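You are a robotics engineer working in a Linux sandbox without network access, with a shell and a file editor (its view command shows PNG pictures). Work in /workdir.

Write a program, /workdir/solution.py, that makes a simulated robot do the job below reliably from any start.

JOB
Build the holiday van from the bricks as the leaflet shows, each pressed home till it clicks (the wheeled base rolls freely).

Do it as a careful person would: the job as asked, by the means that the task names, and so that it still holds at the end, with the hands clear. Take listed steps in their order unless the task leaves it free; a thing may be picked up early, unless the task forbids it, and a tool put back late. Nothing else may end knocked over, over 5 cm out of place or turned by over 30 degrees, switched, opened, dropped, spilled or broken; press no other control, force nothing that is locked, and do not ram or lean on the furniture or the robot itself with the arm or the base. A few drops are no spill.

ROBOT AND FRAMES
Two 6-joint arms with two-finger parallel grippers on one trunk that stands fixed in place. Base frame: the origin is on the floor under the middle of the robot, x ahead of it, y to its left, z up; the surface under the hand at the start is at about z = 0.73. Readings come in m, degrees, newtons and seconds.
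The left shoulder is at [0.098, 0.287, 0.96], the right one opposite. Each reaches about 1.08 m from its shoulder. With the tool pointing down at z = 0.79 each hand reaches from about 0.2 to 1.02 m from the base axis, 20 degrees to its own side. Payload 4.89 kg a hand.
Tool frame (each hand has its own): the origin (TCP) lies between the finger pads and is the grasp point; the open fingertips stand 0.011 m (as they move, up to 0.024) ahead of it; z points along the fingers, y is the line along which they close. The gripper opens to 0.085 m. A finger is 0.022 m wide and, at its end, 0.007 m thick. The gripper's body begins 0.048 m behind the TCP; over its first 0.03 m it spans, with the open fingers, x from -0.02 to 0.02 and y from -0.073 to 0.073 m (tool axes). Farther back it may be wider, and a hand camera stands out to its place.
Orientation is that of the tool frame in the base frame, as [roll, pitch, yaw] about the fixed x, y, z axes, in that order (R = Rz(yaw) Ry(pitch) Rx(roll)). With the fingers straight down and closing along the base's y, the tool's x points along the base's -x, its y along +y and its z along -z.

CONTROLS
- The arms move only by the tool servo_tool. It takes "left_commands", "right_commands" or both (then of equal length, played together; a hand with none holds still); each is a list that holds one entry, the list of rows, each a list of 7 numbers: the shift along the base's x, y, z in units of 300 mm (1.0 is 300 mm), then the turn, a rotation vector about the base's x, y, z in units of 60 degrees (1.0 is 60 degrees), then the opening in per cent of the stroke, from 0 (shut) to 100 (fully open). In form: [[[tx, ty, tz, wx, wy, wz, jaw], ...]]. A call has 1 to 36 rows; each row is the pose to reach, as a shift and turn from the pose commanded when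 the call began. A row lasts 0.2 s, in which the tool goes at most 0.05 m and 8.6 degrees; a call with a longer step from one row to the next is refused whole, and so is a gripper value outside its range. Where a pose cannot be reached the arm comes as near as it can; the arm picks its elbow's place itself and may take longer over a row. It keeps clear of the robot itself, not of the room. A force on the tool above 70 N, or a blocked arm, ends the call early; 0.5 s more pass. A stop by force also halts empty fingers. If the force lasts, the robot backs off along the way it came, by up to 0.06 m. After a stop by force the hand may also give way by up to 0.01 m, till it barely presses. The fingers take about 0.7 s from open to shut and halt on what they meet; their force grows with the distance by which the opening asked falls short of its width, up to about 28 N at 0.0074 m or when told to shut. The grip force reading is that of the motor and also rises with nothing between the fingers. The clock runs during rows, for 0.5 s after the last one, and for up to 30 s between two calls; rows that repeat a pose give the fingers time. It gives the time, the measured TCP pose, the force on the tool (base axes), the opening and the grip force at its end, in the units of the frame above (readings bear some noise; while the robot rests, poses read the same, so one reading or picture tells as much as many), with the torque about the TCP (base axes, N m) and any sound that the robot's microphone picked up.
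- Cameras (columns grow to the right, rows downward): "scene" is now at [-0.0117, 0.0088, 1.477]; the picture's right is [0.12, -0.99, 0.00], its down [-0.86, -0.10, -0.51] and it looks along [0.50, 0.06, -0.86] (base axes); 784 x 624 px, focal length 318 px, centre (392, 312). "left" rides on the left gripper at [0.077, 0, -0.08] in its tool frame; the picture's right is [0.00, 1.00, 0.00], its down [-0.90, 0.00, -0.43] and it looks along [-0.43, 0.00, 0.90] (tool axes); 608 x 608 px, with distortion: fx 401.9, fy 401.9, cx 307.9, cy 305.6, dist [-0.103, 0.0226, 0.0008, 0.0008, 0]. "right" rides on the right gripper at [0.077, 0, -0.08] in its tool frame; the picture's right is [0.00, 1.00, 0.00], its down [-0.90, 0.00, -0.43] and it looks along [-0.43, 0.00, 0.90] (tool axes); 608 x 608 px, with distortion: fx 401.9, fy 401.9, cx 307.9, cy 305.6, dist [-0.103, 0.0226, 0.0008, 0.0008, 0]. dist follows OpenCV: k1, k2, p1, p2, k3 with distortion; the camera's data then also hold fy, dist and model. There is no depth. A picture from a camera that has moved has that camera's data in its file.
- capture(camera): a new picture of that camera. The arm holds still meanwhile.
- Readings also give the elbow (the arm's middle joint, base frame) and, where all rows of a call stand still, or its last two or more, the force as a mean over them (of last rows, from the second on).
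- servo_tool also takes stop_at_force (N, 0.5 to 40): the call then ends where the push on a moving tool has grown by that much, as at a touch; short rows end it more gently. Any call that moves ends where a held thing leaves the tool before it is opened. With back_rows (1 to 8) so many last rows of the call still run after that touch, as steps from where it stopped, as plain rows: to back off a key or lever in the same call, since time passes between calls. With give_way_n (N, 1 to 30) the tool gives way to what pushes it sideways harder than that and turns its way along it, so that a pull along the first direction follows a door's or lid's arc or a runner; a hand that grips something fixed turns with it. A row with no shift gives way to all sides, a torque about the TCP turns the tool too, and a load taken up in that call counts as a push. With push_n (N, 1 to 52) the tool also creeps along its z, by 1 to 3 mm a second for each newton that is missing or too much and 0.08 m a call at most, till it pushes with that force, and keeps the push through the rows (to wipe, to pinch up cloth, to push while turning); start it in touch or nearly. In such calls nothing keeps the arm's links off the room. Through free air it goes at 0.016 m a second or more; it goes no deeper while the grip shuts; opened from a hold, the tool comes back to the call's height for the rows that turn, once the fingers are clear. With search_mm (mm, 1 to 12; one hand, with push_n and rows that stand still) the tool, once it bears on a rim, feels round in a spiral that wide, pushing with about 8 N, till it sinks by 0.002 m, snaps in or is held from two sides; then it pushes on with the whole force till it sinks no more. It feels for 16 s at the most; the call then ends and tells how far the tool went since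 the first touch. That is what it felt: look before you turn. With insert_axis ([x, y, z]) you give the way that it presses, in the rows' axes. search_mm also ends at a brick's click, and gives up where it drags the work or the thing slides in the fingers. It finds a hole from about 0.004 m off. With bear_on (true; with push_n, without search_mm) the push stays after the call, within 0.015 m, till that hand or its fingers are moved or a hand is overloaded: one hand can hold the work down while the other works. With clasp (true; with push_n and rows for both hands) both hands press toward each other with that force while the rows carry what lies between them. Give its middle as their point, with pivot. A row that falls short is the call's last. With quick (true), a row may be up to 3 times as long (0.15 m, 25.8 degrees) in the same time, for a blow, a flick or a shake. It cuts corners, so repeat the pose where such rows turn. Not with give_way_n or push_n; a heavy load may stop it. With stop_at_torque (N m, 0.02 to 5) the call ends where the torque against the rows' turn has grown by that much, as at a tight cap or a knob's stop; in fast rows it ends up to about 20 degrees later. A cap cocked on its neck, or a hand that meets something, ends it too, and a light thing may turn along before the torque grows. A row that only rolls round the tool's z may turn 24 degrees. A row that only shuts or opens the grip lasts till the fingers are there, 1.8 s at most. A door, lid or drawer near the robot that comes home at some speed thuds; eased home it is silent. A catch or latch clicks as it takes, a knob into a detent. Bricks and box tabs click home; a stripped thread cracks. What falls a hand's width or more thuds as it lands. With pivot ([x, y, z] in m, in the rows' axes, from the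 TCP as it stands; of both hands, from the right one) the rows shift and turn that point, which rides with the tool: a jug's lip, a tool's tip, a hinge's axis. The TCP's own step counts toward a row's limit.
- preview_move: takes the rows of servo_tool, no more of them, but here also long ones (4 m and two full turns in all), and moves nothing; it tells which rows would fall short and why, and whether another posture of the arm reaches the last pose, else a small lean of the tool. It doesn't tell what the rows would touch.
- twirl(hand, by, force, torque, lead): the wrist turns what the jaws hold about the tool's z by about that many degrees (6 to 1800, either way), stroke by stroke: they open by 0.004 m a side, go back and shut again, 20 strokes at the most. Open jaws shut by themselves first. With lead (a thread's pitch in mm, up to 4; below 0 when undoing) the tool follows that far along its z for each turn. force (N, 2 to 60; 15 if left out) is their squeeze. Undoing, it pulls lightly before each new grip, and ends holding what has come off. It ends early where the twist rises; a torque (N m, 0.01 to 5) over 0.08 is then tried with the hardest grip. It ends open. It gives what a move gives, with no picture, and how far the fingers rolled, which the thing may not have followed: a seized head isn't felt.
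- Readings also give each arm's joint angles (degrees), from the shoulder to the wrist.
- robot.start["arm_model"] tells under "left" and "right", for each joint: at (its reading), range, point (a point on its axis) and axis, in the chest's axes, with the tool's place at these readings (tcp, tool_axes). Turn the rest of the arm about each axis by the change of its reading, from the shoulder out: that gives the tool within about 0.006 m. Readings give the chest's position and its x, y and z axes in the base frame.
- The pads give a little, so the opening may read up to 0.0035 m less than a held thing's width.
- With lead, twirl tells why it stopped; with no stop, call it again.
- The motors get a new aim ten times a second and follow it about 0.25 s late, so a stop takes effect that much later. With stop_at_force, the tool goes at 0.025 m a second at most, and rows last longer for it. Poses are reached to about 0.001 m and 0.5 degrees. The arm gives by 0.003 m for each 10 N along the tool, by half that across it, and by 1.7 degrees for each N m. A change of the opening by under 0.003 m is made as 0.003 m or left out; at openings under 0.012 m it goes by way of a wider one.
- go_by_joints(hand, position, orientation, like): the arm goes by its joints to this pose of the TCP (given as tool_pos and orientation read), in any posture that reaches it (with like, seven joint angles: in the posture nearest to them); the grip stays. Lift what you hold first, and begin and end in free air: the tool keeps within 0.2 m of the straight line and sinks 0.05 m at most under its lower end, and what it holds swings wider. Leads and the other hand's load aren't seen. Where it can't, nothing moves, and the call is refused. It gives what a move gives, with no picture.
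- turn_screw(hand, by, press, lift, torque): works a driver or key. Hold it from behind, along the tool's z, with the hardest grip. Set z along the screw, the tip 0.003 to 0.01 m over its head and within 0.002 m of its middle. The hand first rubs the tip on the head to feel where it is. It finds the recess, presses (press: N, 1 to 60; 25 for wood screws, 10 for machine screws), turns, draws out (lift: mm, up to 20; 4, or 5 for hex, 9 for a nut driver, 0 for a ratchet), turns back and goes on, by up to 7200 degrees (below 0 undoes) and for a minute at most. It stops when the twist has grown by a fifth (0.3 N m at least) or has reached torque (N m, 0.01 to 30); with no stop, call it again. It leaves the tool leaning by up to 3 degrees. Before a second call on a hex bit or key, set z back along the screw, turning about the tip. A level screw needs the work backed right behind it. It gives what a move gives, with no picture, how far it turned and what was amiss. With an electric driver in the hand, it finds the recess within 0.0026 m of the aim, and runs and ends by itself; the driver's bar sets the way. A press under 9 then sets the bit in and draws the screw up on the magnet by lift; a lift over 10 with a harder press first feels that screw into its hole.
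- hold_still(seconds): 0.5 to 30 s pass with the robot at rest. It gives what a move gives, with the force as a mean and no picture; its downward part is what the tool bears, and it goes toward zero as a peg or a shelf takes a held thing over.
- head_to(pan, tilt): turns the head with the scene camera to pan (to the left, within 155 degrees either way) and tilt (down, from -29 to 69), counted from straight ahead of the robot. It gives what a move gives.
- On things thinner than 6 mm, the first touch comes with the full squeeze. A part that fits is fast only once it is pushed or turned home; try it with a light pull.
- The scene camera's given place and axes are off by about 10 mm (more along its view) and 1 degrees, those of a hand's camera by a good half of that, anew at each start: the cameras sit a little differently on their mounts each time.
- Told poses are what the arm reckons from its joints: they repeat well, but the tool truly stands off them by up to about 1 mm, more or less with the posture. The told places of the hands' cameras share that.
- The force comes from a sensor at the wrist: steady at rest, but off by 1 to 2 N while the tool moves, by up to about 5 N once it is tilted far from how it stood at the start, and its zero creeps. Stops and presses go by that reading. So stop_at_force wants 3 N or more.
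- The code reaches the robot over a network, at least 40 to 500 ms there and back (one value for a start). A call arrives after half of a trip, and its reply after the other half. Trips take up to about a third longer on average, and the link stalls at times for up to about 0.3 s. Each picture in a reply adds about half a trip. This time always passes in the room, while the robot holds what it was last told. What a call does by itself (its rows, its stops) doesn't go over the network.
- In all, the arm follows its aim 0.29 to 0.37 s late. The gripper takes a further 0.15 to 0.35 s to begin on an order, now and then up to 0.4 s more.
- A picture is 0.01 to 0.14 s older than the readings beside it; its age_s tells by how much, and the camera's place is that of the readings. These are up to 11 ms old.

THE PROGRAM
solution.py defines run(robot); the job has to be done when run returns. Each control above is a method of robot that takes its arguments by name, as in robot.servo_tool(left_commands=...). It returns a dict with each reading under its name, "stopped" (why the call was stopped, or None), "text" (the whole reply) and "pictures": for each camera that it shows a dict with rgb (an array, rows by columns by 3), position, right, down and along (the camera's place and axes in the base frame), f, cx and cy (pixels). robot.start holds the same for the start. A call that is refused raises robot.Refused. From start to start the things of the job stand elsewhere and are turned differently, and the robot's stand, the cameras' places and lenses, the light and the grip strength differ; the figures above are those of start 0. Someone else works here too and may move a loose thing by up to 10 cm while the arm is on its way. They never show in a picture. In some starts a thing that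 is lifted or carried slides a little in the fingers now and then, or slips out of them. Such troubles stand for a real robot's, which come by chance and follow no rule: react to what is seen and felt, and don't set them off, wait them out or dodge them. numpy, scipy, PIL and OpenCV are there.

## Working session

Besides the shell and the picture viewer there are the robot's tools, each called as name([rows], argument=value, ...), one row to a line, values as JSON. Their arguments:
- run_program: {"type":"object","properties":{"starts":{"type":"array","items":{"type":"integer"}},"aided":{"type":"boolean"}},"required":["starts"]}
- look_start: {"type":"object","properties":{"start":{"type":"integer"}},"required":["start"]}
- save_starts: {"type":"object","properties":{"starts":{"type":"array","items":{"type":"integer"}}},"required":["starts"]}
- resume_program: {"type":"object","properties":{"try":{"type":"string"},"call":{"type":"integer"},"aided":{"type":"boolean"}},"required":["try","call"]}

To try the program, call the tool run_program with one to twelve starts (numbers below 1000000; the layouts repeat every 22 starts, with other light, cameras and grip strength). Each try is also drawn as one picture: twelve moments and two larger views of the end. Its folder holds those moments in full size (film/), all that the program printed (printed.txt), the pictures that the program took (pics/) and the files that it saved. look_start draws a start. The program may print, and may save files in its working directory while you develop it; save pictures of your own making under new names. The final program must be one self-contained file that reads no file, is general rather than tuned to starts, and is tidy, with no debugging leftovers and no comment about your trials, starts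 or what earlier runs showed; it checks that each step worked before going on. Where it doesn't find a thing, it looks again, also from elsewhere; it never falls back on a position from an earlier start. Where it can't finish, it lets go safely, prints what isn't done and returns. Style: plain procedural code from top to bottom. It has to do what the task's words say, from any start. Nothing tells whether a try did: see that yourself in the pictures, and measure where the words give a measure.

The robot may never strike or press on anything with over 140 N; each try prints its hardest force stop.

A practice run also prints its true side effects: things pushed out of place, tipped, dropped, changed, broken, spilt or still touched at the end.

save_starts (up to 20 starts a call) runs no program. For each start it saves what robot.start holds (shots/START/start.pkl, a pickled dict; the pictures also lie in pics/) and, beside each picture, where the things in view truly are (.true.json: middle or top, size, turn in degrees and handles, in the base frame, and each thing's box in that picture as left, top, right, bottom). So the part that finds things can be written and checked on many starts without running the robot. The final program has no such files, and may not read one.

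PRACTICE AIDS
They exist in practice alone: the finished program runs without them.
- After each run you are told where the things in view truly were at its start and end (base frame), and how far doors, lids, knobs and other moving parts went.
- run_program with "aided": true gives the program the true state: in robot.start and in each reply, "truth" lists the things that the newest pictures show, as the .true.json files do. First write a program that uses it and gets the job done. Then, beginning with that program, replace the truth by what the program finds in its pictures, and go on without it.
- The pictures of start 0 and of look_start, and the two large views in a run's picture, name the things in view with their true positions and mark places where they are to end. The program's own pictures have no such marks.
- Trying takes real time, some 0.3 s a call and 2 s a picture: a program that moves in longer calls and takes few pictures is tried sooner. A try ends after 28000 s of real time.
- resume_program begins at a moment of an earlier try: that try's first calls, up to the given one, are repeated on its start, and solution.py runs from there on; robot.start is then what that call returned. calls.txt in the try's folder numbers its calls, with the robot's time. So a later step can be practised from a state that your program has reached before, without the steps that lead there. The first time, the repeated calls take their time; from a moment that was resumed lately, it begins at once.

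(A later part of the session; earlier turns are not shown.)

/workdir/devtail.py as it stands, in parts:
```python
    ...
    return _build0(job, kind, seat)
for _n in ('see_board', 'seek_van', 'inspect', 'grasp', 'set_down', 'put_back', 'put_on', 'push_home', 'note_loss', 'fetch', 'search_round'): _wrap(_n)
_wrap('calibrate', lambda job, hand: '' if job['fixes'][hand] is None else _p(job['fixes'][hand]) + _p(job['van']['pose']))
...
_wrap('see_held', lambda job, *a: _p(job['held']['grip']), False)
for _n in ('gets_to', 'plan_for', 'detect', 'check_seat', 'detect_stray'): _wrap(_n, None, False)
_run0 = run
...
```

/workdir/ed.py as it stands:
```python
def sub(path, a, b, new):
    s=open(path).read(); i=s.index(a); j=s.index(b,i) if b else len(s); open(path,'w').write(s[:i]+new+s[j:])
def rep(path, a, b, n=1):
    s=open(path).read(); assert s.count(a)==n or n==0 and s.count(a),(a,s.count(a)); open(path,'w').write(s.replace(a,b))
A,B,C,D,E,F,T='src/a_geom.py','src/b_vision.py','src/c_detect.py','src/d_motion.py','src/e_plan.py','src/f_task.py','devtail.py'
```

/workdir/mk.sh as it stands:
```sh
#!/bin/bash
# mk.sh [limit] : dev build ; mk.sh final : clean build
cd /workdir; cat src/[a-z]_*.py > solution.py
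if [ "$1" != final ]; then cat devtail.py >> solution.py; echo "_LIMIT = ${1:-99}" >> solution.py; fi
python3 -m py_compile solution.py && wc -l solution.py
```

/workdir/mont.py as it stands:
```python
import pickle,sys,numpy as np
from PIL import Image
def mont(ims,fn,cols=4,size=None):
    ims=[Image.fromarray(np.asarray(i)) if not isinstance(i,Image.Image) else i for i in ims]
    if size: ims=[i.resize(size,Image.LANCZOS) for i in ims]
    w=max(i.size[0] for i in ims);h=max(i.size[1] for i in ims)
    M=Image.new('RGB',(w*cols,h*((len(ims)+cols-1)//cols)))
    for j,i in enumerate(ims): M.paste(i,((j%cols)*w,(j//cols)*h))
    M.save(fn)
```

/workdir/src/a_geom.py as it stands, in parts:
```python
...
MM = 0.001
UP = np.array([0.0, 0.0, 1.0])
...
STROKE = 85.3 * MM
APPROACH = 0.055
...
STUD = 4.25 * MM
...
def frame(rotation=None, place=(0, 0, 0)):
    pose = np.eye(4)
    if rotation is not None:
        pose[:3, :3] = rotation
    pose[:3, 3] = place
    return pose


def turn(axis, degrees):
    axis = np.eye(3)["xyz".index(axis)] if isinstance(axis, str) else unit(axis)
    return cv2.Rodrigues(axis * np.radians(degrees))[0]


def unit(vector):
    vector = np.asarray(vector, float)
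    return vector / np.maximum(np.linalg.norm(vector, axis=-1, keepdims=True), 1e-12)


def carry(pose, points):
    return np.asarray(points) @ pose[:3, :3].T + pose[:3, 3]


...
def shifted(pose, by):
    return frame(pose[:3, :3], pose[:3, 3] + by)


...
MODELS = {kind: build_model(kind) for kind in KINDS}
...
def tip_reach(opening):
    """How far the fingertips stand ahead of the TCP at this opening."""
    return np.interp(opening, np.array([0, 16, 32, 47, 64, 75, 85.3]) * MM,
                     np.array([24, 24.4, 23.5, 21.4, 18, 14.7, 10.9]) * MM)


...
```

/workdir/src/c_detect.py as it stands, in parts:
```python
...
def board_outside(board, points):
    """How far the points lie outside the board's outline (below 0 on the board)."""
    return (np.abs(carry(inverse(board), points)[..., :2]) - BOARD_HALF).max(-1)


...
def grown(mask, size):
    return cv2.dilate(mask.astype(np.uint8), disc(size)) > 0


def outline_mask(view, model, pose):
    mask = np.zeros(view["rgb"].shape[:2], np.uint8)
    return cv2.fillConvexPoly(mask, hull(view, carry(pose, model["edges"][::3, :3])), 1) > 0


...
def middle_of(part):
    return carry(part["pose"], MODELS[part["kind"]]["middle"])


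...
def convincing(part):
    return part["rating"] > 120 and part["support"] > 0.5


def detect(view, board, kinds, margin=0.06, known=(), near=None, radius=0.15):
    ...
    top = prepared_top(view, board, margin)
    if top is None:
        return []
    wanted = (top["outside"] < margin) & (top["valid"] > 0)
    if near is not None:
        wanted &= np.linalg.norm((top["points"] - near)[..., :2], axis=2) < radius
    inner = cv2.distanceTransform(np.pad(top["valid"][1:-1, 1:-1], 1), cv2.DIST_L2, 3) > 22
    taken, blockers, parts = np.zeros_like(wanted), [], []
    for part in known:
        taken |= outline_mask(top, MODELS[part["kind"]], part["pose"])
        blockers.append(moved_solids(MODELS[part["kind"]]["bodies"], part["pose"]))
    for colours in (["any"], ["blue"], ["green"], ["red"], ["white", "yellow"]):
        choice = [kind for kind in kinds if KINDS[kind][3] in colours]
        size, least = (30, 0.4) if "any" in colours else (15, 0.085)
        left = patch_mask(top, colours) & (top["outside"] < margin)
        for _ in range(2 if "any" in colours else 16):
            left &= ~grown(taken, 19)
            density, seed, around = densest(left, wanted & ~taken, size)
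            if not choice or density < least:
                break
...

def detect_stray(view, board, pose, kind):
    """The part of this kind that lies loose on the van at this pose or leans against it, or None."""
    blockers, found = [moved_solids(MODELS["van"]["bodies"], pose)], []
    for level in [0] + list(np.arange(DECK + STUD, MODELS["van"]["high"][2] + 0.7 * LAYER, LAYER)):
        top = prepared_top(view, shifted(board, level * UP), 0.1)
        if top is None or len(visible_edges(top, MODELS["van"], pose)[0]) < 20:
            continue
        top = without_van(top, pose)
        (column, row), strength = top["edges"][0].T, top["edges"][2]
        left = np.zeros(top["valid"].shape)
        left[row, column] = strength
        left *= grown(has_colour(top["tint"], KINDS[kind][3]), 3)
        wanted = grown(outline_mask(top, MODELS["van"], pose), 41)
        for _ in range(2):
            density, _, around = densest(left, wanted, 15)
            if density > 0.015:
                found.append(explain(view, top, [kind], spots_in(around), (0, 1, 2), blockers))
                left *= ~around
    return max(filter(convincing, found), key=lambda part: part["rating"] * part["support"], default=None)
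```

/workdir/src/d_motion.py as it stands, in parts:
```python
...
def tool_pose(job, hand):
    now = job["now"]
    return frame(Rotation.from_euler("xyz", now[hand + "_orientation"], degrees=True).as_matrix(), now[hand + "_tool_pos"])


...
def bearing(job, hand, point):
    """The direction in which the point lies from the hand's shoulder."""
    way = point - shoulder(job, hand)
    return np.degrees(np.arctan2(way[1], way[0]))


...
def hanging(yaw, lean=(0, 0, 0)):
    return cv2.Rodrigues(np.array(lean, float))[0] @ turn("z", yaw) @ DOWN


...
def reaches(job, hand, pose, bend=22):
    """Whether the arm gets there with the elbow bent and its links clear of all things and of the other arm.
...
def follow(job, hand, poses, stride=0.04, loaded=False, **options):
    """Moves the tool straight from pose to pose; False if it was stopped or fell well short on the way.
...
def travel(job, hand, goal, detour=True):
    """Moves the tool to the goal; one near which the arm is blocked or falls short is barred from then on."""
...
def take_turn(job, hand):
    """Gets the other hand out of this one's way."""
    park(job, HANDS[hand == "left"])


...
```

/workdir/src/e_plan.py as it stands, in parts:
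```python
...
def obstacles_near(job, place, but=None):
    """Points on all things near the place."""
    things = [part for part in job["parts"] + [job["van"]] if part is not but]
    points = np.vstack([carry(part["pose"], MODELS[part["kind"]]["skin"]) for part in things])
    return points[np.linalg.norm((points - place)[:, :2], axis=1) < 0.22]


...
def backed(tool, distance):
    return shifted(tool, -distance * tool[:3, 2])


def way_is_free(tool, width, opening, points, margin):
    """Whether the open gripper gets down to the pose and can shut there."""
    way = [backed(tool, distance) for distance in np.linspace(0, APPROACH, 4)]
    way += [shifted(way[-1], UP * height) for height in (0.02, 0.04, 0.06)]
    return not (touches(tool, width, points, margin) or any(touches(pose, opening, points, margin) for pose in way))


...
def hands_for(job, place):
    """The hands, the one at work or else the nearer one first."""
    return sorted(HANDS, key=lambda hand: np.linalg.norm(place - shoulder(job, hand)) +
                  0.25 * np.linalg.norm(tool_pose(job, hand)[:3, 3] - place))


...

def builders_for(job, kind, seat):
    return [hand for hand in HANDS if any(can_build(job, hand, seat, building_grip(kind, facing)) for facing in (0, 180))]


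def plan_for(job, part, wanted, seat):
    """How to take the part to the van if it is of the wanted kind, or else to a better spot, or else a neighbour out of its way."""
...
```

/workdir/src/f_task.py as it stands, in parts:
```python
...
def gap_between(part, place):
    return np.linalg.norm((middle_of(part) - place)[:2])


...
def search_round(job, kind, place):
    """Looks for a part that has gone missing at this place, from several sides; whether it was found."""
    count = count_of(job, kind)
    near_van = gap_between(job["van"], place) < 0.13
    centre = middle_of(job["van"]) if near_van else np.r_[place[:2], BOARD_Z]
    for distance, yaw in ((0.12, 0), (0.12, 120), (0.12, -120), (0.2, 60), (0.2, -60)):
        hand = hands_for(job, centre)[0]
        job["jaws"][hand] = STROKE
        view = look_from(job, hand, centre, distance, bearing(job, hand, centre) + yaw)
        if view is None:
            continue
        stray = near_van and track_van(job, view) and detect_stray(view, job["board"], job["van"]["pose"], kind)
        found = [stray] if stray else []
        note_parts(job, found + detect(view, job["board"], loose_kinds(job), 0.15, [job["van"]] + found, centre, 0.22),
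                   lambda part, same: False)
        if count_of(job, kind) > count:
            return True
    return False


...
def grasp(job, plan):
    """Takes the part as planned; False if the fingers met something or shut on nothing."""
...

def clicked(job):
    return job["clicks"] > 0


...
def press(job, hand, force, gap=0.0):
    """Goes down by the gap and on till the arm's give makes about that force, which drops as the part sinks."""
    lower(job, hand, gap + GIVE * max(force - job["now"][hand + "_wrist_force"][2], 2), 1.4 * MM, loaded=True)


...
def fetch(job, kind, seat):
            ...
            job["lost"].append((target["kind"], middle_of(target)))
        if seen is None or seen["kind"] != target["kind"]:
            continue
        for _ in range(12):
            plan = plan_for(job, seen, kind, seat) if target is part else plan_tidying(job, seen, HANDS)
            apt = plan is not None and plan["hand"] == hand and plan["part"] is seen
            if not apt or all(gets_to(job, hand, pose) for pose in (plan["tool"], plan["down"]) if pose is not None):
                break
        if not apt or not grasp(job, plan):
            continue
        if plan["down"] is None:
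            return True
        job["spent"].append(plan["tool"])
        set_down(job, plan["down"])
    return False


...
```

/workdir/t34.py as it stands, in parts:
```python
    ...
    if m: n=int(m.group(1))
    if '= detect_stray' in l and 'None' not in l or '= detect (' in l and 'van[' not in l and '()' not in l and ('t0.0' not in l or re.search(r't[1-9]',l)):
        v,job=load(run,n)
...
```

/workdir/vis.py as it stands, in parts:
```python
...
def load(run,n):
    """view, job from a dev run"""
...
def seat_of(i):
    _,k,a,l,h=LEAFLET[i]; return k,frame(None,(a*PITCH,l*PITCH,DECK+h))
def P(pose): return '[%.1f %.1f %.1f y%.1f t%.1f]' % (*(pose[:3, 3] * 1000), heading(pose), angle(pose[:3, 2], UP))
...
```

View /workdir/o.png

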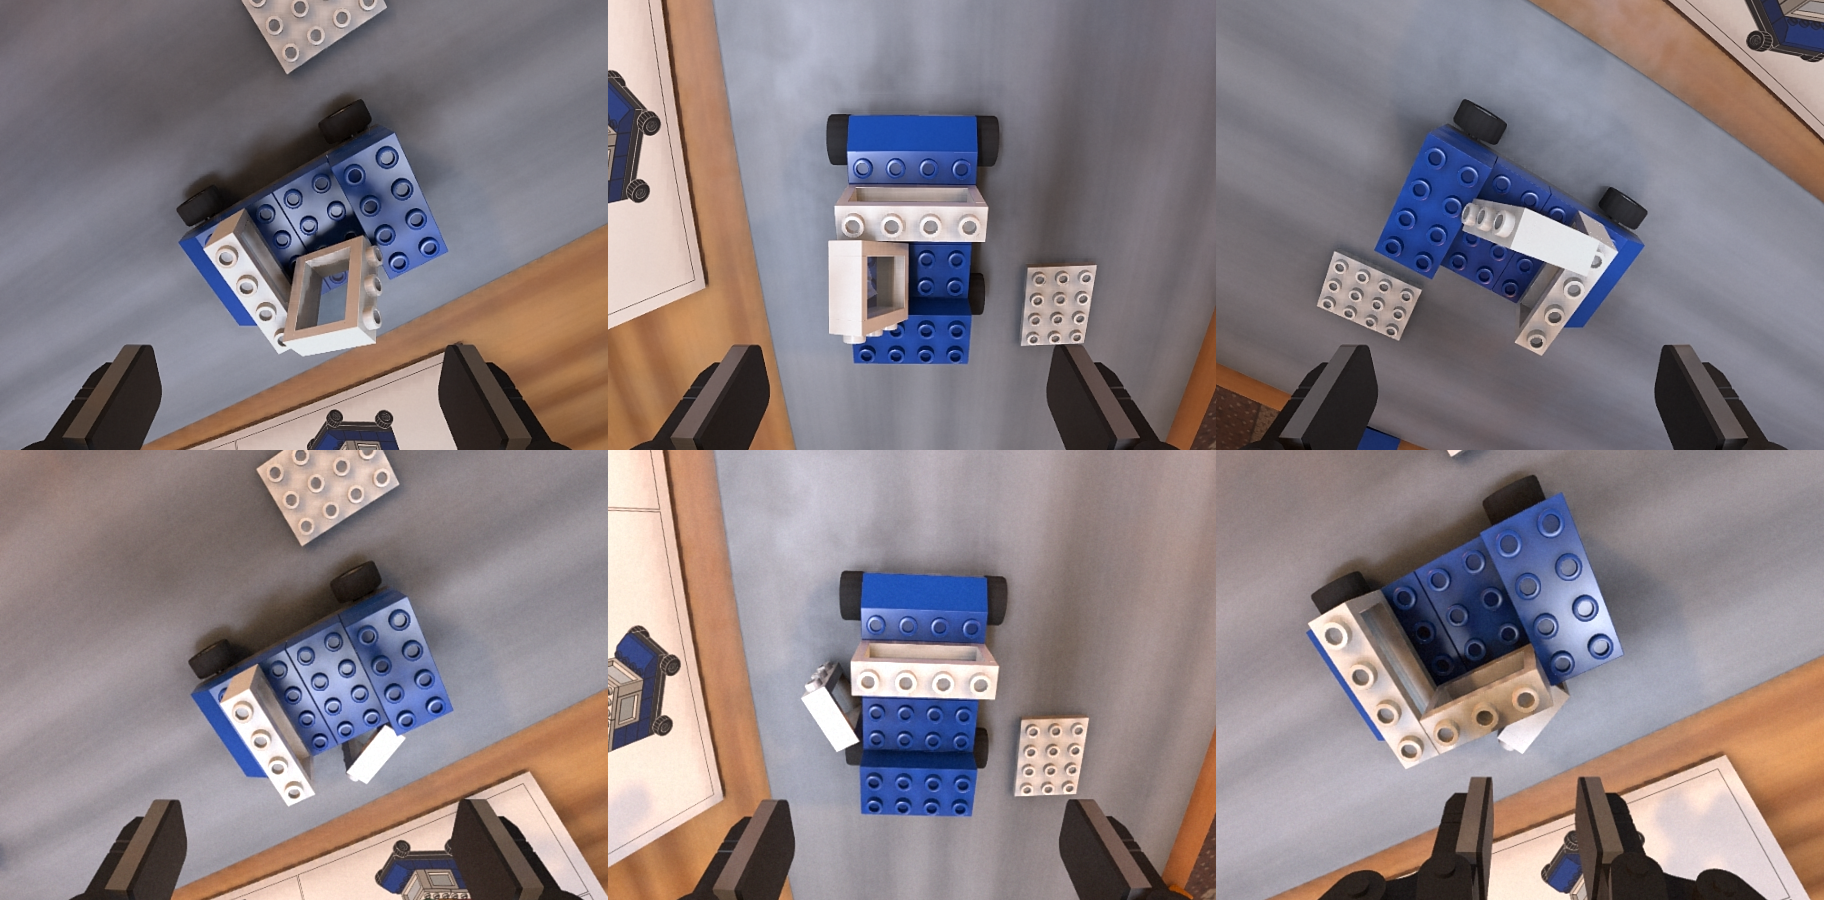

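```bash
cd /workdir && sed -n '1,/^def detect(/p' src/c_detect.py | sed -n '/^def top_view\|^def prepared_top\|^def rest/,$p' | head -230
```

```text
def top_view(view, board, margin):
    """The view as a camera at the same place would see it straight down, one pixel to the millimetre."""
    eye = carry(inverse(board), view["camera"][:3, 3])
    height = eye[2] - 12 * MM
    half = BOARD_HALF + margin + 0.03
    low, high = np.maximum(-half, eye[:2] - 1.3 * height), np.minimum(half, eye[:2] + 1.3 * height)
    x, y = np.meshgrid(np.arange(low[0], high[0], MM), np.arange(high[1], low[1], -MM))
    if min(x.shape) < 40:
        return None
    points = carry(board, np.stack([x, y, 0 * x + 12 * MM], -1))
    pixels = project(view, points)
    blur = max(0.3, 0.4 * view["focal"][0] * MM / height)
    fingers = np.zeros(view["rgb"].shape[:2], np.uint8)
    for corners in view["hiding"]:
        cv2.fillConvexPoly(fingers, hull(view, corners), 1)
    valid = in_picture(view, pixels) & (sample(cv2.dilate(fingers, disc(25)), pixels) == 0)
    top = make_view({"rgb": sample(cv2.GaussianBlur(view["rgb"], (0, 0), blur), pixels, cv2.INTER_CUBIC).clip(0, 255),
                     "position": view["camera"][:3, 3], "right": board[:3, 0], "down": -board[:3, 1], "along": -UP,
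                     "f": height / MM, "cx": (eye[0] - low[0]) / MM, "cy": (high[1] - eye[1]) / MM})
    top.update(valid=valid.astype(np.uint8), points=points, outside=board_outside(board, points), board=board)
    return top


def busy_mask(top):
    """Where edges of several directions meet, as on the parts and not on the board."""
    xx, xy, yy = (cv2.GaussianBlur((top[a] * top[b]).sum(2) / top["light"] ** 2, (0, 0), 4)
                  for a, b in (("dx", "dx"), ("dx", "dy"), ("dy", "dy")))
    corners = np.sqrt(np.maximum((xx + yy) / 2 - np.hypot((xx - yy) / 2, xy), 0))
    return (corners > 0.038) & ~grown(top["valid"] == 0, 7)


def tints(top, busy):
    """The log of each pixel's colour over that of the bare board nearby."""
    rgb = np.log(cv2.GaussianBlur(top["rgb"], (0, 0), 0.7) + 6)
    bare = (top["valid"] > 0) & (top["outside"] < -0.015) & ~grown(busy, 25)
    grey = np.median(rgb[bare] if bare.sum() > 500 else rgb[top["valid"] > 0], 0)
    spread = np.dstack([rgb * bare[..., None], bare]).astype(np.float32)
    spread = cv2.blur(cv2.blur(spread, (61, 61)), (61, 61))
    return rgb - (spread[..., :3] + 0.1 * grey) / (spread[..., 3:] + 0.1)


def has_colour(tint, colour):
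    """Whether a tint may be that colour; glare makes all of them pale."""
    r, g, b = np.moveaxis(tint, -1, 0)
    return {"blue": (b - r > 0.2) & (b - g > 0.1) & (b > -0.9),
            "green": (g - r > 0.15) & (g - b > 0.1),
            "red": (r - g > 0.25) & (g - b < 0.35 * (r - g)),
            "yellow": (r - g > 0) & (g - b > 0.1 + 0.6 * (r - g)) & (r > -0.5),
            "white": (np.abs(r - g) < 0.25) & (g - b > -0.25) & (g - b < 0.4) & (g > -0.3),
            "any": np.ones(r.shape, bool)}[colour]


def direction_maps(top):
    """For eight directions, how near each pixel lies to an edge that faces that way."""
    xx, xy, yy = ((top[a] * top[b]).sum(2) for a, b in (("dx", "dx"), ("dx", "dy"), ("dy", "dy")))
    maps = []
    for arc in np.arange(8) * np.pi / 8:
        swing = (xx - yy) / 2 * np.cos(2 * arc) + xy * np.sin(2 * arc)
        across, slant = (np.sqrt(np.maximum((xx + yy) / 2 + sign * swing, 0)) for sign in (1, -1))
        contrast = np.maximum(across - 1.5 * slant, 0) / top["light"]
        strength = (contrast ** 2 / (contrast ** 2 + 0.05 ** 2)).astype(np.float32)
        maps.append(cv2.GaussianBlur(cv2.dilate(strength, disc(3)), (0, 0), 1.0))
    maps = np.array(maps)
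    maps = top["valid"] * (maps - 0.4 * maps.mean(0) - 0.15)
    return np.pad(maps, ((0, 0), (120, 120), (120, 120))).astype(np.float32)


def resting_turns(kind, effort, axes):
    """How a part may lie: upright; with more effort leaning about one of the axes, on a side or on its head."""
    period = 360 / len(symmetries(kind))
    step = 3 if kind == "van" else 7.5 if effort else 5
    upright = [turn("z", yaw) for yaw in np.arange(0, period, step)]
    if not effort:
        return np.array(upright)
    sides = [turn("x", 180)] + ([] if kind == "plate" else [turn("y", -90), turn("x", 90)])
    if kind == "slope":
        sides += [turn("y", 90), turn("y", 142), turn("x", -90)]
    lying = [turn("z", yaw) @ side for side in sides for yaw in np.arange(0, 360, step)]
    if effort == 1:
        return np.array(lying + [turn(axis, lean) @ one for axis in axes for lean in (14, 24, 34) for one in upright])
    ways = [turn("z", way)[:, 0] for way in range(0, 360, 45)]
    return np.array([turn(axis, lean) @ one for axis in ways for lean in (18, 36) for one in upright] +
                    [turn(axis, 24) @ one for axis in axes for one in lying])


def template_poses(top, kind, spots, effort, count):
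    """The likeliest poses of a part whose middle shows at one of the spots (pixels)."""
    model, board, maps, eye = MODELS[kind], top["board"], top["maps"], top["camera"][:3, 3]
    anchor = spots[np.linalg.norm(spots - spots.mean(0), axis=1).argmin()]
    local = carry(inverse(board), top["points"][anchor[1], anchor[0]])[:2]
    rims = [np.sign(local[i]) * np.cross(UP, board[:3, i]) for i in (0, 1) if abs(local[i]) > BOARD_HALF[i] - 0.06]
    turns = resting_turns(kind, effort, top.get("ledges", rims))
    heights = board[2, 3] - ((model["corners"] - model["middle"]) @ turns[:, 2].T).min(0)
    heights -= 6 * MM * bool(rims) * (1 + (np.abs(turns[:, 2]).max(1) < 0.99))

    def on_ray(spot, z):
        ray = top["points"][spot[1], spot[0]] - eye
        return eye + np.multiply.outer((z - eye[2]) / ray[2], ray)

    edges = model["edges"][np.random.default_rng(0).permutation(len(model["edges"]))]
    samples = 300 if kind == "van" else 150
    starts = (spots[:, 1] + 120) * maps.shape[2] + spots[:, 0] + 120
    scores = []
    for rotation, middle in zip(turns, on_ray(anchor, heights)):
        shown = edges[facing_edges(edges, (eye - middle) @ rotation + model["middle"])]
        part = shown[:samples]
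        points = (part[:, :3] - model["middle"]) @ rotation.T + middle
        pixels, ahead = project(top, np.array([points, points + MM * part[:, 3:6] @ rotation.T]))
        along = ahead - pixels
        way = np.round(np.arctan2(along[:, 0], -along[:, 1]) / (np.pi / 8)).astype(int) % 8
        offset = np.round(pixels - anchor).astype(int).clip(-119, 119)
        index = (way * maps.shape[1] + offset[:, 1]) * maps.shape[2] + offset[:, 0]
        weight = part[:, 13] / MM * np.linalg.norm(along, axis=1) * len(shown) / len(part)
        scores.append(weight.astype(np.float32) @ maps.take(index[:, None] + starts))
    poses = []
    for best in np.argsort(-np.max(scores, 1)):
        middle = on_ray(spots[scores[best].argmax()], heights[best])
        pose = frame(turns[best], middle - turns[best] @ model["middle"])
        if all(pose_gap(kind, pose, other) > 8 * MM for other in poses):
            poses.append(pose)
        if len(poses) == count:
            break
    return poses


def symmetries(kind):
    nx, ny, _, _ = KINDS[kind]
    return [frame(turn("z", yaw)) for yaw in range(0, 360, 360 if kind in ("slope", "van") else 90 if nx == ny else 180)]


def pose_gap(kind, a, b):
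    """How far the corners of a part move between two poses, at the least."""
    corners = MODELS[kind]["corners"]
    return min(np.linalg.norm(carry(a @ same, corners) - carry(b, corners), axis=1).max() for same in symmetries(kind))


def middle_of(part):
    return carry(part["pose"], MODELS[part["kind"]]["middle"])


def lowest(kind, pose):
    return carry(pose, MODELS[kind]["edges"][:, :3])[:, 2].min()


def edge_pixels(top):
    """The top view's edge pixels, the way that each runs and its strength (0 to 1)."""
    dx, dy = (np.int16(1000 * top[axis] / top["light"][..., None]) for axis in ("dx", "dy"))
    row, column = np.nonzero(cv2.Canny(dx, dy, 12, 24, L2gradient=True) * top["valid"])
    slopes = dx[row, column] + 1j * dy[row, column]
    across, contrast = np.angle((slopes ** 2).sum(1)) / 2, np.linalg.norm(slopes, axis=1) / 1000
    return np.c_[column, row], np.c_[-np.sin(across), np.cos(across)], contrast ** 2 / (contrast ** 2 + 0.04 ** 2)


def rated(result, kind, top, blockers):
    """Rates a fit by the edge pixels that it explains and those that it leaves over, if colour and height are right.

    Edges that all run one way, like the board's rim, make no part.
    """
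    model, pose = MODELS[kind], result["pose"]
    inside = outline_mask(top, model, pose) & (top["valid"] > 0)
    edges = moved_edges(visible_edges(top, model, pose, blockers)[0], pose)
    if not (len(edges) > 20 and inside.any() and -30 * MM < lowest(kind, pose) - top["board"][2, 3] < 22 * MM and
            has_colour(np.median(top["tint"][inside], 0), KINDS[kind][3])):
        return dict(result, kind=kind, rating=-np.inf)
    pixels = project(top, edges[:, :3])
    along = unit(project(top, edges[:, :3] + MM * edges[:, 3:6]) - pixels)
    close = grown(inside, 3)[top["edges"][0][:, 1], top["edges"][0][:, 0]]
    spots, ways, strength = (column[close] for column in top["edges"])
    distance, index = cKDTree(pixels).query(spots, 6)
    agrees = (np.exp(-0.5 * (np.maximum(distance - 0.9, 0) / 0.6) ** 2) * (along[index] * ways[:, None]).sum(2) ** 4).max(1)
    spare = strength @ (distance[:, 0] > 2.5)
    crosswise = np.linalg.eigvalsh(ways.T * (strength * agrees) @ ways)[0]
    rating = min(strength @ agrees * (0.4 + result["support"]) - spare, 5 * crosswise)
    return dict(result, kind=kind, spare=spare, rating=rating)


def stands_firm(part, board):
    """Whether an upright part has its weight well over the board, at the board's height."""
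    return board_outside(board, middle_of(part)) < -15 * MM and abs(part["pose"][2, 3] - board[2, 3]) < 5 * MM


def explain(view, top, kinds, spots, efforts, blockers):
    """The part that best explains a patch of the top view."""
    best = {"rating": -np.inf, "support": 0.0}
    for effort in efforts:
        level, spins = effort == 0, FREE if effort else LEVEL
        guesses = [rated(fit([top], MODELS[kind], pose, (4, 3, 2, 1.5), blockers, spins), kind, top, blockers)
                   for kind in kinds for pose in template_poses(top, kind, spots, effort, 3 if level else 5)]
        guesses.sort(key=lambda guess: -guess["rating"])
        for rank, guess in enumerate(guesses):
            kind = guess["kind"]
            rivals = sum(other["kind"] == kind for other in guesses[:rank])
            if kind == "van" or guess["rating"] > max(60, 0.5 * guesses[0]["rating"]) and rivals < (2 if level else 3):
                result = locate(view, MODELS[kind], guess["pose"], 2.4 * MM, 6 * MM, blockers, spins)
                result = rated(result, kind, top, blockers)
                result["rating"] *= (1.0, 0.88, 0.8)[effort]
                best = max(best, result, key=lambda one: one["rating"])
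        if best["support"] > 0.62 and best["spare"] < 0.08 * best["rating"] and (effort or stands_firm(best, top["board"])):
            break
    return best


def prepared_top(view, board, margin):
    """The top view with all that the search needs, or None if it shows too little."""
    top = top_view(view, board, margin)
    if top is None or top["valid"].sum() < 2000:
        return None
    busy = busy_mask(top)
    return dict(top, busy=busy, tint=tints(top, busy), maps=direction_maps(top), edges=edge_pixels(top))


def patch_mask(top, colours):
    """The pixels that may show parts of these colours."""
    mask, busy = np.any([has_colour(top["tint"], colour) for colour in colours], 0), top["busy"]
    if "white" in colours:
        mask &= busy | grown(busy, 41) & (top["tint"][..., 1] > 0.2)
    else:
        mask &= busy if "any" in colours else grown(busy, 15)
    return cv2.morphologyEx(mask.astype(np.uint8), cv2.MORPH_OPEN, np.ones((3, 3))) > 0


def densest(mask, allowed, size):
    """Where the mask is densest among the allowed pixels: that density, the pixel and the disc round it."""
    density = cv2.GaussianBlur(mask.astype(np.float32), (0, 0), size) * allowed
    seed = np.unravel_index(density.argmax(), density.shape)
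    return density.max(), seed, np.hypot(*(np.indices(mask.shape) - np.reshape(seed, (2, 1, 1)))) < 1.8 * size


def spots_in(mask):
    return np.argwhere(mask[::2, ::2])[:, ::-1] * 2
```

```bash
cd /workdir && for f in runs/024_*/log.txt; do echo "== $f"; awk '/@@@@ DROP/{f=1; n=0} /####/{f=0} f && /@@@@|detect_stray|search_round (True|False)|plan_for None|put_on [a-z]|> survey|grasp False/ {print}' $f | cut -c10-110 | sed 's/  */ /g; s/= detect_stray/S/; s/< search_round/R/; s/ s0.* r/ r/' | uniq -c | sed 's/^ *1 //; s/^ *//' | head -24 | tr '\n' ';' | sed 's/@@@@/\n@/g'; echo; done
```

```text
== runs/024_start159/log.txt

@ DROP 1 brick [ 13.2 -19.2 30. ];< put_on it slipped out ;S brick[593.5 205.4 764.2 y147.4 t178.6] r599 ;R True ;
@ DROP 5 brick [26.2 6.5 30. ];< put_on it slipped out ;S brick[593.7 205.5 765.3 y147.3 t178.6] r595 ;S brick[593.2 206.2 764.2 y-32.7 t179.5] r752 ;S brick[593.0 205.7 763.8 y-32.2 t179.1] r774 ;S brick[593.6 205.3 764.8 y147.4 t179.6] r741 ;S brick[593.3 205.3 764.6 y-32.3 t178.6] r652 ;R False ;< put_on something is in its way ;S brick[682.5 144.2 796.7 y99.8 t0.0] r487 ;R True ;
@ DROP 12 red [-0.3 12.7 30. ];< put_on it slipped out ;S red[706.9 252.1 764.0 y26.1 t179.1] r370 ;R True ;
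== runs/024_start160/log.txt

@ DROP 1 brick [ 14.1 -20.1 30. ];< put_on it slipped out ;S brick[502.9 171.0 762.6 y16.4 t173.6] r357 ;R True ;
@ DROP 8 brick [-26.1 6.3 30. ];< put_on it slipped out ;S None ;R True ;< grasp False ;
@ DROP 12 red [-20.5 -18.7 30. ];< put_on it slipped out ;S red[520.5 244.7 756.1 y-29.9 t90.1] r323 ;R True ;
== runs/024_start161/log.txt

@ DROP 0 brick [10.5 12.2 30. ];< put_on it slipped out ;S brick[672.6 211.2 777.5 y152.0 t0.0] r515 ;R True ;
@ DROP 4 windscreen [-5.7 -9.8 30. ];< put_on it slipped out ;S windscreen[673.8 173.5 797.7 y113.3 t0.1] r395 ;R True ;
@ DROP 12 red [14.7 17.1 30. ];< put_on it slipped out ;S None ;R True ;
== runs/024_start162/log.txt

@ DROP 2 brick [-17.7 -3.2 30. ];< put_on it slipped out ;S brick[540.3 30.1 800.6 y-93.4 t179.7] r520 ;R True ;
@ DROP 5 brick [ 25.3 -26.8 30. ];< put_on it slipped out ;S brick[460.5 94.4 761.2 y98.3 t172.6] r312 ;R True ;
@ DROP 10 plate [23.9 -5.6 30. ];< put_on it slipped out ;S plate[534.3 -22.4 742.4 y14.0 t0.0] r698 ;R True ;
== runs/024_start163/log.txt

@ DROP 0 brick [ -9. -10.1 30. ];< put_on it slipped out ;S brick[546.2 151.6 777.6 y75.1 t0.0] r307 ;R True ;
@ DROP 6 window [25.5 -9.5 30. ];< put_on it slipped out ;2  S None ;S window[481.6 176.9 753.7 y99.4 t33.8] r149 ;R True ;
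== runs/024_start164/log.txt

@ DROP 1 brick [ 6.2 -14.6 30. ];< put_on it slipped out ;S brick[649.7 161.9 759.8 y89.9 t173.8] r493 ;R True ;
@ DROP 6 window [-12.1 -23. 30. ];< put_on it slipped out ;S window[757.5 111.5 750.1 y-45.5 t89.9] r445 ;R True ;
@ DROP 10 plate [ 0.3 8.5 30. ];< put_on it slipped out ;S plate[676.5 59.9 836.8 y83.2 t2.8] r481 ;R True ;
== runs/024_start166/log.txt

@ DROP 0 brick [23.2 17.9 30. ];< put_on it slipped out ;S brick[683.0 64.6 777.4 y98.3 t0.0] r582 ;R True ;
@ DROP 6 window [-18. 17.8 30. ];< put_on it slipped out ;S window[579.7 144.0 751.9 y91.7 t26.9] r141 ;S window[701.4 102.2 766.4 y-125.8 t90.1] r241 ;R True ;
== runs/024_start168/log.txt

@ DROP 1 brick [19.2 18.8 30. ];< put_on it slipped out ;S brick[626.3 187.3 757.0 y112.9 t89.8] r339 ;R True ;
@ DROP 5 brick [-14.7 -25.9 30. ];< put_on it slipped out ;S brick[627.0 187.5 755.8 y-136.8 t90.7] r307 ;R True ;
@ DROP 12 red [15.1 -3.3 30. ];< put_on it slipped out ;S red[625.3 119.4 855.9 y-149.4 t88.9] r220 ;R True ;
== runs/024_start169/log.txt

@ DROP 2 brick [22.5 6.1 30. ];< put_on it slipped out ;S brick[611.4 65.0 776.5 y114.5 t0.0] r563 ;R True ;
@ DROP 6 window [-13.1 -9.2 30. ];< put_on it slipped out ;S window[622.7 133.1 809.2 y82.6 t33.9] r454 ;R True ;
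@ DROP 11 yellow [ 7.8 23.6 30. ];< put_on it slipped out ;S yellow[631.3 114.9 840.7 y72.5 t0.0] r377 ;R True ;
== runs/024_start170/log.txt

@ DROP 2 brick [-16.3 15.7 30. ];< put_on it slipped out ;S brick[632.4 80.4 796.1 y-93.6 t179.6] r489 ;R True ;
@ DROP 4 windscreen [-22.4 -22.3 30. ];< put_on it slipped out ;S windscreen[586.7 122.6 797.4 y102.0 t0.3] r408 ;R True ;
@ DROP 9 plate [ 0.3 -16.3 30. ];< put_on it slipped out ;S plate[592.5 164.3 835.6 y105.9 t0.0] r481 ;R True ;
```

```bash
cd /workdir && cat > t44.py <<'EOF'
from vis import *
import sys
_ex=explain
def explain(view,top,kinds,spots,efforts,blockers):
    r=_ex(view,top,kinds,spots,efforts,blockers)
    print('   level %.0f'%(top['board'][2,3]*1e3),'spot',top['points'][int(spots[:,1].mean()),int(spots[:,0].mean())]*1e3, (P(r['pose']),'s%.2f shown %.2f r%.0f spare %.0f'%(r['support'],r['shown'],r['rating'],r.get('spare',0)),convincing(r)) if 'pose' in r else None)
    return r
for n in (57,58,59):
    v,job=load('024_start163',n); print(n)
    r=detect_stray(v,job['board'],job['van']['pose'],'window'); print(r and P(r['pose']))
EOF
python3 t44.py; grep -n -A8 "^def convincing" src/c_detect.py
```

```text
57
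None
58
None
59
[481.6 176.9 753.7 y99.4 t33.8]
293:def convincing(part):
294-    return part["rating"] > 120 and part["support"] > 0.5
295-
296-
297-def detect(view, board, kinds, margin=0.06, known=(), near=None, radius=0.15):
298-    """The parts of the given kinds that the view shows on or near the board, but for those that are known."""
299-    top = prepared_top(view, board, margin)
300-    if top is None:
301-        return []
```

```bash
cd /workdir && sed -i 's/^for n in (57/import vis; vis.explain=explain\nfor n in (57/' t44.py && python3 t44.py
```

```text
57
   level 742 spot [636.03 122.86 754.  ] None
   level 742 spot [593.03 119.85 754.  ] None
   level 778 spot [616.14 125.86 790.15] None
   level 778 spot [497.13 176.83 790.15] ('[480.8 189.3 775.6 y90.7 t17.3]', 's0.60 shown 0.92 r103 spare 30', np.False_)
   level 797 spot [605.1  127.9  809.35] ('[619.1 111.0 839.6 y83.4 t174.7]', 's0.29 shown 0.97 r84 spare 31', np.False_)
   level 797 spot [496.09 176.87 809.35] ('[485.5 178.4 772.0 y91.7 t3.8]', 's0.38 shown 0.99 r94 spare 21', np.False_)
   level 817 spot [494.05 174.91 828.55] ('[482.2 152.0 833.0 y85.0 t38.0]', 's0.19 shown 0.93 r68 spare 14', np.False_)
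   level 817 spot [594.06 128.93 828.55] ('[615.6 100.3 843.8 y99.5 t164.7]', 's0.28 shown 0.95 r68 spare 40', np.False_)
   level 836 spot [493.01 172.95 847.75] ('[481.6 152.3 832.2 y83.2 t37.2]', 's0.21 shown 0.93 r55 spare 12', np.False_)
   level 836 spot [585.02 130.97 847.75] None
None
58
   level 742 spot [497.34 174.24 754.  ] ('[480.3 161.4 749.6 y95.2 t20.2]', 's0.59 shown 1.00 r116 spare 57', np.False_)
   level 742 spot [592.33 185.27 754.  ] None
   level 778 spot [504.34 155.25 790.15] ('[486.7 157.7 768.9 y78.2 t15.2]', 's0.22 shown 1.00 r55 spare 27', np.False_)
   level 778 spot [588.34 158.28 790.15] None
   level 797 spot [508.3  145.29 809.35] ('[492.0 139.4 787.7 y91.7 t16.1]', 's0.42 shown 1.00 r76 spare 18', np.False_)
   level 797 spot [584.3  144.31 809.35] ('[574.0 117.6 818.2 y87.7 t0.0]', 's0.41 shown 0.89 r75 spare 16', np.False_)
   level 817 spot [511.26 134.33 828.55] ('[508.2 100.0 840.2 y98.0 t27.0]', 's0.29 shown 0.97 r55 spare 27', np.False_)
   level 817 spot [581.27 127.35 828.55] ('[580.9 118.0 818.4 y85.4 t11.9]', 's0.34 shown 0.90 r59 spare 17', np.False_)
   level 836 spot [515.23 122.37 847.75] ('[509.0 104.5 843.4 y96.3 t22.6]', 's0.36 shown 0.95 r45 spare 29', np.False_)
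   level 836 spot [580.23 118.39 847.75] ('[585.7 103.1 873.5 y-95.2 t153.5]', 's0.30 shown 1.00 r68 spare 23', np.False_)
None
59
   level 742 spot [480.96 184.32 754.  ] ('[481.6 176.9 753.7 y99.4 t33.8]', 's0.67 shown 1.00 r149 spare 38', True)
   level 742 spot [557.97 132.34 754.  ] None
   level 778 spot [500.95 179.33 790.15] ('[499.1 178.0 772.9 y91.3 t23.0]', 's0.39 shown 1.00 r84 spare 50', np.False_)
   level 778 spot [569.97 135.35 790.15] None
   level 797 spot [510.91 176.37 809.35] ('[496.0 177.6 771.4 y91.6 t0.0]', 's0.42 shown 1.00 r98 spare 75', np.False_)
   level 797 spot [575.93 135.39 809.35] ('[586.0 98.2 828.3 y-5.7 t85.4]', 's0.61 shown 0.96 r69 spare 14', np.False_)
   level 817 spot [522.87 176.41 828.55] ('[530.9 149.8 835.5 y112.6 t46.5]', 's0.43 shown 1.00 r77 spare 32', np.False_)
   level 817 spot [581.89 136.43 828.55] ('[577.1 127.8 815.3 y94.8 t22.0]', 's0.57 shown 0.99 r89 spare 10', np.False_)
   level 836 spot [533.84 173.46 847.75] None
   level 836 spot [588.85 137.47 847.75] ('[597.9 125.7 868.7 y95.2 t158.1]', 's0.53 shown 1.00 r43 spare 25', np.False_)
[481.6 176.9 753.7 y99.4 t33.8]
```

```bash
cd /workdir && cat > /tmp/e2.py <<'EOF'
from ed import *
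rep(C, '''def detect_stray(view, board, pose, kind):
    """The part of this kind that lies loose on the van at this pose or leans against it, or None."""''',
'''def detect_stray(view, board, pose, kind, known):
    """The part of this kind, other than those known, that lies loose on the van at this pose or leans against it, or None."""''')
rep(C, '''        wanted = grown(outline_mask(top, MODELS["van"], pose), 41)
''', '''        for part in known:
            left *= ~grown(outline_mask(top, MODELS[part["kind"]], part["pose"]), 9)
        wanted = grown(outline_mask(top, MODELS["van"], pose), 41)
''')
rep(F, '''detect_stray(view, job["board"], job["van"]["pose"], kind)''', '''detect_stray(view, job["board"], job["van"]["pose"], kind, job["parts"])''')
rep(E, '''def builders_for(job, kind, seat):''', '''def plan_dragging(job, part):
    """A hand and the poses between which its shut fingertips, set on the part's top, drag it into the open; or None."""
    skin, middle = carry(part["pose"], MODELS[part["kind"]]["skin"]), middle_of(part)
    top = skin[skin[:, 2] > skin[:, 2].max() - 3 * MM].mean(0)
    points = obstacles_near(job, top, part)
    others = cKDTree(points[points[:, 2] > skin[:, 2].min() + STUD, :2])

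    def room(shift):
        return min(others.query((skin + shift)[:, :2])[0].min(), 0.06)

    def worth(shift):
        rooms = [room(share * shift) for share in (0.1, 0.25, 0.5, 0.75, 1)]
        inside = -board_outside(job["board"], middle + shift)
        clear = min(rooms) > min(room(0 * shift), 8 * MM) - 2 * MM and inside > 0.015
        return rooms[-1] + 0.5 * min(inside, 0.08) - 0.1 * np.linalg.norm(shift) if clear else -np.inf

    shifts = [length * turn("z", degrees)[:, 0] for length in (0.04, 0.08, 0.13) for degrees in range(0, 360, 15)]
    shifts = sorted((shift for shift in shifts if worth(shift) > -np.inf), key=worth, reverse=True)
    for shift, hand, yaw in itertools.product(shifts[:12], hands_for(job, middle), sorted(range(-180, 180, 15), key=abs)):
        start = frame(hanging(bearing(job, hand, top) + yaw), top + tip_reach(0) * UP)
        way = [shifted(start, share * shift) for share in np.linspace(0, 1, 7)]
        if (board_outside(job["board"], middle) < 0.01 and all(way_is_free(pose, 0, 0, points, 3 * MM) for pose in way) and
                all(reaches(job, hand, pose) for pose in (backed(start, APPROACH), start, way[-1]))):
            return hand, start, way[-1]
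    return None


def builders_for(job, kind, seat):''')
rep(F, '''def clicked(job):''', '''def drag_clear(job, part):
    """Drags a part that the fingers can't get round into the open."""
    plan = plan_dragging(job, part)
    if plan is None:
        return
    hand, start, end = plan
    take_turn(job, hand)
    job["jaws"][hand] = 0
    if travel(job, hand, backed(start, APPROACH)):
        if follow(job, hand, [backed(start, 6 * MM)], 4 * MM, stop_at_force=5):
            if not follow(job, hand, [backed(start, -8 * MM)], 0.8 * MM, stop_at_force=3):
                press(job, hand, 4)
                follow(job, hand, [shifted(job["aims"][hand], end[:3, 3] - start[:3, 3])], 5 * MM, stop_at_force=10)
                part["pose"] = shifted(part["pose"], (tool_pose(job, hand) - start)[:3, 3] * (1, 1, 0))
        follow(job, hand, [backed(tool_pose(job, hand), APPROACH)], 0.02)
    job["jaws"][hand] = STROKE


def clicked(job):''')
rep(F, '''        if not apt or not grasp(job, plan):
''', '''        if plan is None and sum(gap_between(seen, place) < 0.02 for place in tried) % 2 == 0:
            drag_clear(job, seen)
        if not apt or not grasp(job, plan):
''')
rep(T, "'note_loss', 'fetch',", "'note_loss', 'drag_clear', 'fetch',")
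rep(T, "for _n in ('gets_to',", "for _n in ('plan_dragging', 'gets_to',")
EOF
python3 /tmp/e2.py && ./mk.sh && cat > t45.py <<'EOF'
from vis import *
import time
for n in (57,58,59):
    v,job=load('024_start163',n)
    r=detect_stray(v,job['board'],job['van']['pose'],'window',job['parts']); print(n,r and (P(r['pose']),r['rating']))
for run,n,k in (('024_start166',52,'window'),('024_start166',53,'window')):
    v,job=load(run,n)
    r=detect_stray(v,job['board'],job['van']['pose'],k,job['parts']); print(n,r and (P(r['pose']),r['rating']))
for run,n in (('024_start163',75),('024_start166',62)):
    v,job=load(run,n)
    part=[p for p in job['parts'] if p['kind']=='window'][0]; k,seat=seat_of(7)
    for i in range(3):
        t=time.time(); plan=plan_for(job,part,k,seat)
        if plan: print('  grasp',plan['hand'],P(plan['tool']),plan['down'] is not None and P(plan['down']@plan['grip'])); break
        d=plan_dragging(job,part); print(run,P(part['pose']),P(job['van']['pose']),d and (d[0],P(d[1]),P(d[2])),'%.1fs'%(time.time()-t))
        if d is None: break
        part['pose']=shifted(part['pose'],d[2][:3,3]-d[1][:3,3])
EOF
python3 t45.py; grep -n "detect_stray" runs/024_start159/log.txt | head -3; grep -B3 "detect_stray" runs/024_start159/log.txt | grep look
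```

```text
2043 solution.py
57 None
58 None
59 None
52 None
53 ('[701.4 102.2 766.4 y-126.1 t90.1]', np.float64(240.6871044012139))
024_start163 [660.2 127.4 749.6 y-156.4 t89.8] [565.5 118.5 741.6 y-91.5 t0.0] ('left', '[651.7 146.9 781.5 y155.2 t180.0]', '[651.7 276.9 781.5 y155.2 t180.0]') 1.2s
  grasp left [648.7 284.0 766.4 y-66.0 t140.2] [550.0 292.5 742.0 y60.0 t0.0]
024_start166 [702.1 103.0 765.4 y-143.5 t90.4] [658.8 71.1 742.2 y-92.4 t0.0] None 1.8s
169: 360  81    = detect_stray brick[593.5 205.4 764.2 y147.4 t178.6] s0.77/1.00 r599 
395: 724 188    = detect_stray brick[593.7 205.5 765.3 y147.3 t178.6] s0.78/1.00 r595 
401: 763 191    = detect_stray brick[593.2 206.2 764.2 y-32.7 t179.5] s0.80/1.00 r752 
 351  81    look left view24
 710 188    look left view48
 752 191    look left view49
 817 195    look left view50
 844 198    look left view51
 903 201    look left view52
1409 331    look left view82
2079 523    look left view126
```

```bash
cd /workdir && cat > /tmp/e3.py <<'EOF'
from ed import *
sub(E, '''    for shift, hand, yaw in itertools.product(shifts[:12]''', '''def builders_for''', '''    outward, yaws = unit((middle - middle_of(job["van"])) * (1, 1, 0)), sorted(range(-180, 180, 15), key=abs)
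    for offset, shift, hand, yaw in itertools.product((0, 9 * MM), shifts[:12], hands_for(job, middle), yaws):
        start = frame(hanging(bearing(job, hand, top) + yaw), top + offset * outward + tip_reach(0) * UP)
        way = [shifted(start, share * shift) for share in np.linspace(0, 1, 7)]
        if (all(way_is_free(pose, 0, 0, points, 2 * MM) for pose in way) and
                all(reaches(job, hand, pose) for pose in (backed(start, APPROACH), start, way[-1]))):
            return hand, start, way[-1]
    return None


''')
rep(E, '''    top = skin[skin[:, 2] > skin[:, 2].max() - 3 * MM].mean(0)
''', '''    if board_outside(job["board"], middle) > 0.01:
        return None
    top = skin[skin[:, 2] > skin[:, 2].max() - 3 * MM].mean(0)
''')
EOF
python3 /tmp/e3.py && cat >> t45.py <<'EOF'
for n in (48,49):
    v,job=load('024_start159',n)
    r=detect_stray(v,job['board'],job['van']['pose'],'brick',job['parts']); print(n,r and (P(r['pose']),r['rating']))
EOF
python3 t45.py | tail -n +6; cat runs/024_start166/calls.txt | sed -n '236,246p' | cut -c1-150;  grep -n "BUILD 7" runs/024_start16[36]/log.txt
```

```text
024_start163 [660.2 127.4 749.6 y-156.4 t89.8] [565.5 118.5 741.6 y-91.5 t0.0] ('left', '[651.7 146.9 781.5 y155.2 t180.0]', '[651.7 276.9 781.5 y155.2 t180.0]') 1.2s
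  grasp left [648.7 284.0 766.4 y-66.0 t140.2] [550.0 292.5 742.0 y60.0 t0.0]
024_start166 [702.1 103.0 765.4 y-143.5 t90.4] [658.8 71.1 742.2 y-92.4 t0.0] ('right', '[719.7 85.5 813.0 y-157.3 t180.0]', '[686.0 211.1 813.0 y-157.3 t180.0]') 2.0s
  grasp left [673.8 216.2 784.8 y-63.0 t159.6] [655.7 227.3 750.1 y90.0 t20.0]
48 ('[682.5 144.8 797.1 y99.6 t0.0]', np.float64(480.76835915990296))
49 ('[682.1 144.8 797.5 y99.6 t0.0]', np.float64(478.4421920649381))
236 603.0 s servo_tool
237 604.9 s servo_tool
238 605.4 s capture
239 612.5 s servo_tool
240 612.9 s capture
241 618.3 s servo_tool
242 618.8 s capture
243 626.6 s servo_tool
244 631.5 s servo_tool
245 632.0 s capture
246 640.8 s servo_tool
runs/024_start163/log.txt:559:1100 265  #### BUILD 7 window
runs/024_start166/log.txt:483:1050 229  #### BUILD 7 window
```

```bash
cd /workdir && cat > /tmp/e4.py <<'EOF'
from ed import *
sub(E, '''    def room(shift):''', '''    shifts = [length''', '''    def worth(shift):
        gaps = np.array([others.query((skin + share * shift)[:, :2])[0] for share in (0, 0.1, 0.25, 0.5, 0.75, 1)])
        inside = -board_outside(job["board"], middle + shift)
        clear = (gaps < 6 * MM).sum(1).argmax() == 0 and inside > 0.015
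        return min(gaps[-1].min(), 0.06) + 0.5 * min(inside, 0.08) - 0.1 * np.linalg.norm(shift) if clear else -np.inf

''')
EOF
python3 /tmp/e4.py && python3 t45.py | sed -n 6,10p; for r in 163 166; do grep -B4 "BUILD 7" runs/024_start$r/log.txt | cut -c1-130 | head -2; done; grep -n " 59[0-9]\.\| 58[0-9]\." runs/024_start166/calls.txt | head; ls -la runs/024_start166/state07.pkl
```

```text
024_start163 [660.2 127.4 749.6 y-156.4 t89.8] [565.5 118.5 741.6 y-91.5 t0.0] ('left', '[651.7 146.9 781.5 y155.2 t180.0]', '[651.7 276.9 781.5 y155.2 t180.0]') 1.2s
  grasp left [648.7 284.0 766.4 y-66.0 t140.2] [550.0 292.5 742.0 y60.0 t0.0]
024_start166 [702.1 103.0 765.4 y-143.5 t90.4] [658.8 71.1 742.2 y-92.4 t0.0] ('left', '[719.7 85.5 813.0 y167.7 t180.0]', '[753.3 211.1 813.0 y167.7 t180.0]') 2.7s
  grasp left [749.3 199.9 782.3 y-63.0 t159.6] [604.8 271.6 744.1 y120.0 t5.0]
48 ('[682.5 144.8 797.1 y99.6 t0.0]', np.float64(480.76835915990296))
1099 264  . l 4  [590.6 125.6 889.7 y-91.4 t179.8] [0.21 0.   0.6 ] F [-0.7, 0.0, 0.1] w27.9 t604 
1100 265   look left view65
1049 228  . l 4  [683.1 77.0 888.9 y-92.5 t179.3] [-0.17 -0.12  0.2 ] F [0.3, -0.2, -0.3] w28.0 t605 
1050 229   look left view58
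224:224 580.7 s servo_tool
225:225 584.0 s servo_tool
226:226 584.5 s capture
227:227 586.6 s servo_tool
228:228 589.6 s servo_tool
229:229 590.0 s capture
230:230 592.2 s servo_tool
231:231 593.8 s servo_tool
232:232 595.3 s servo_tool
233:233 596.9 s servo_tool
-rw-r--r-- 1 agent agent 868778 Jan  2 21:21 runs/024_start166/state07.pkl
```

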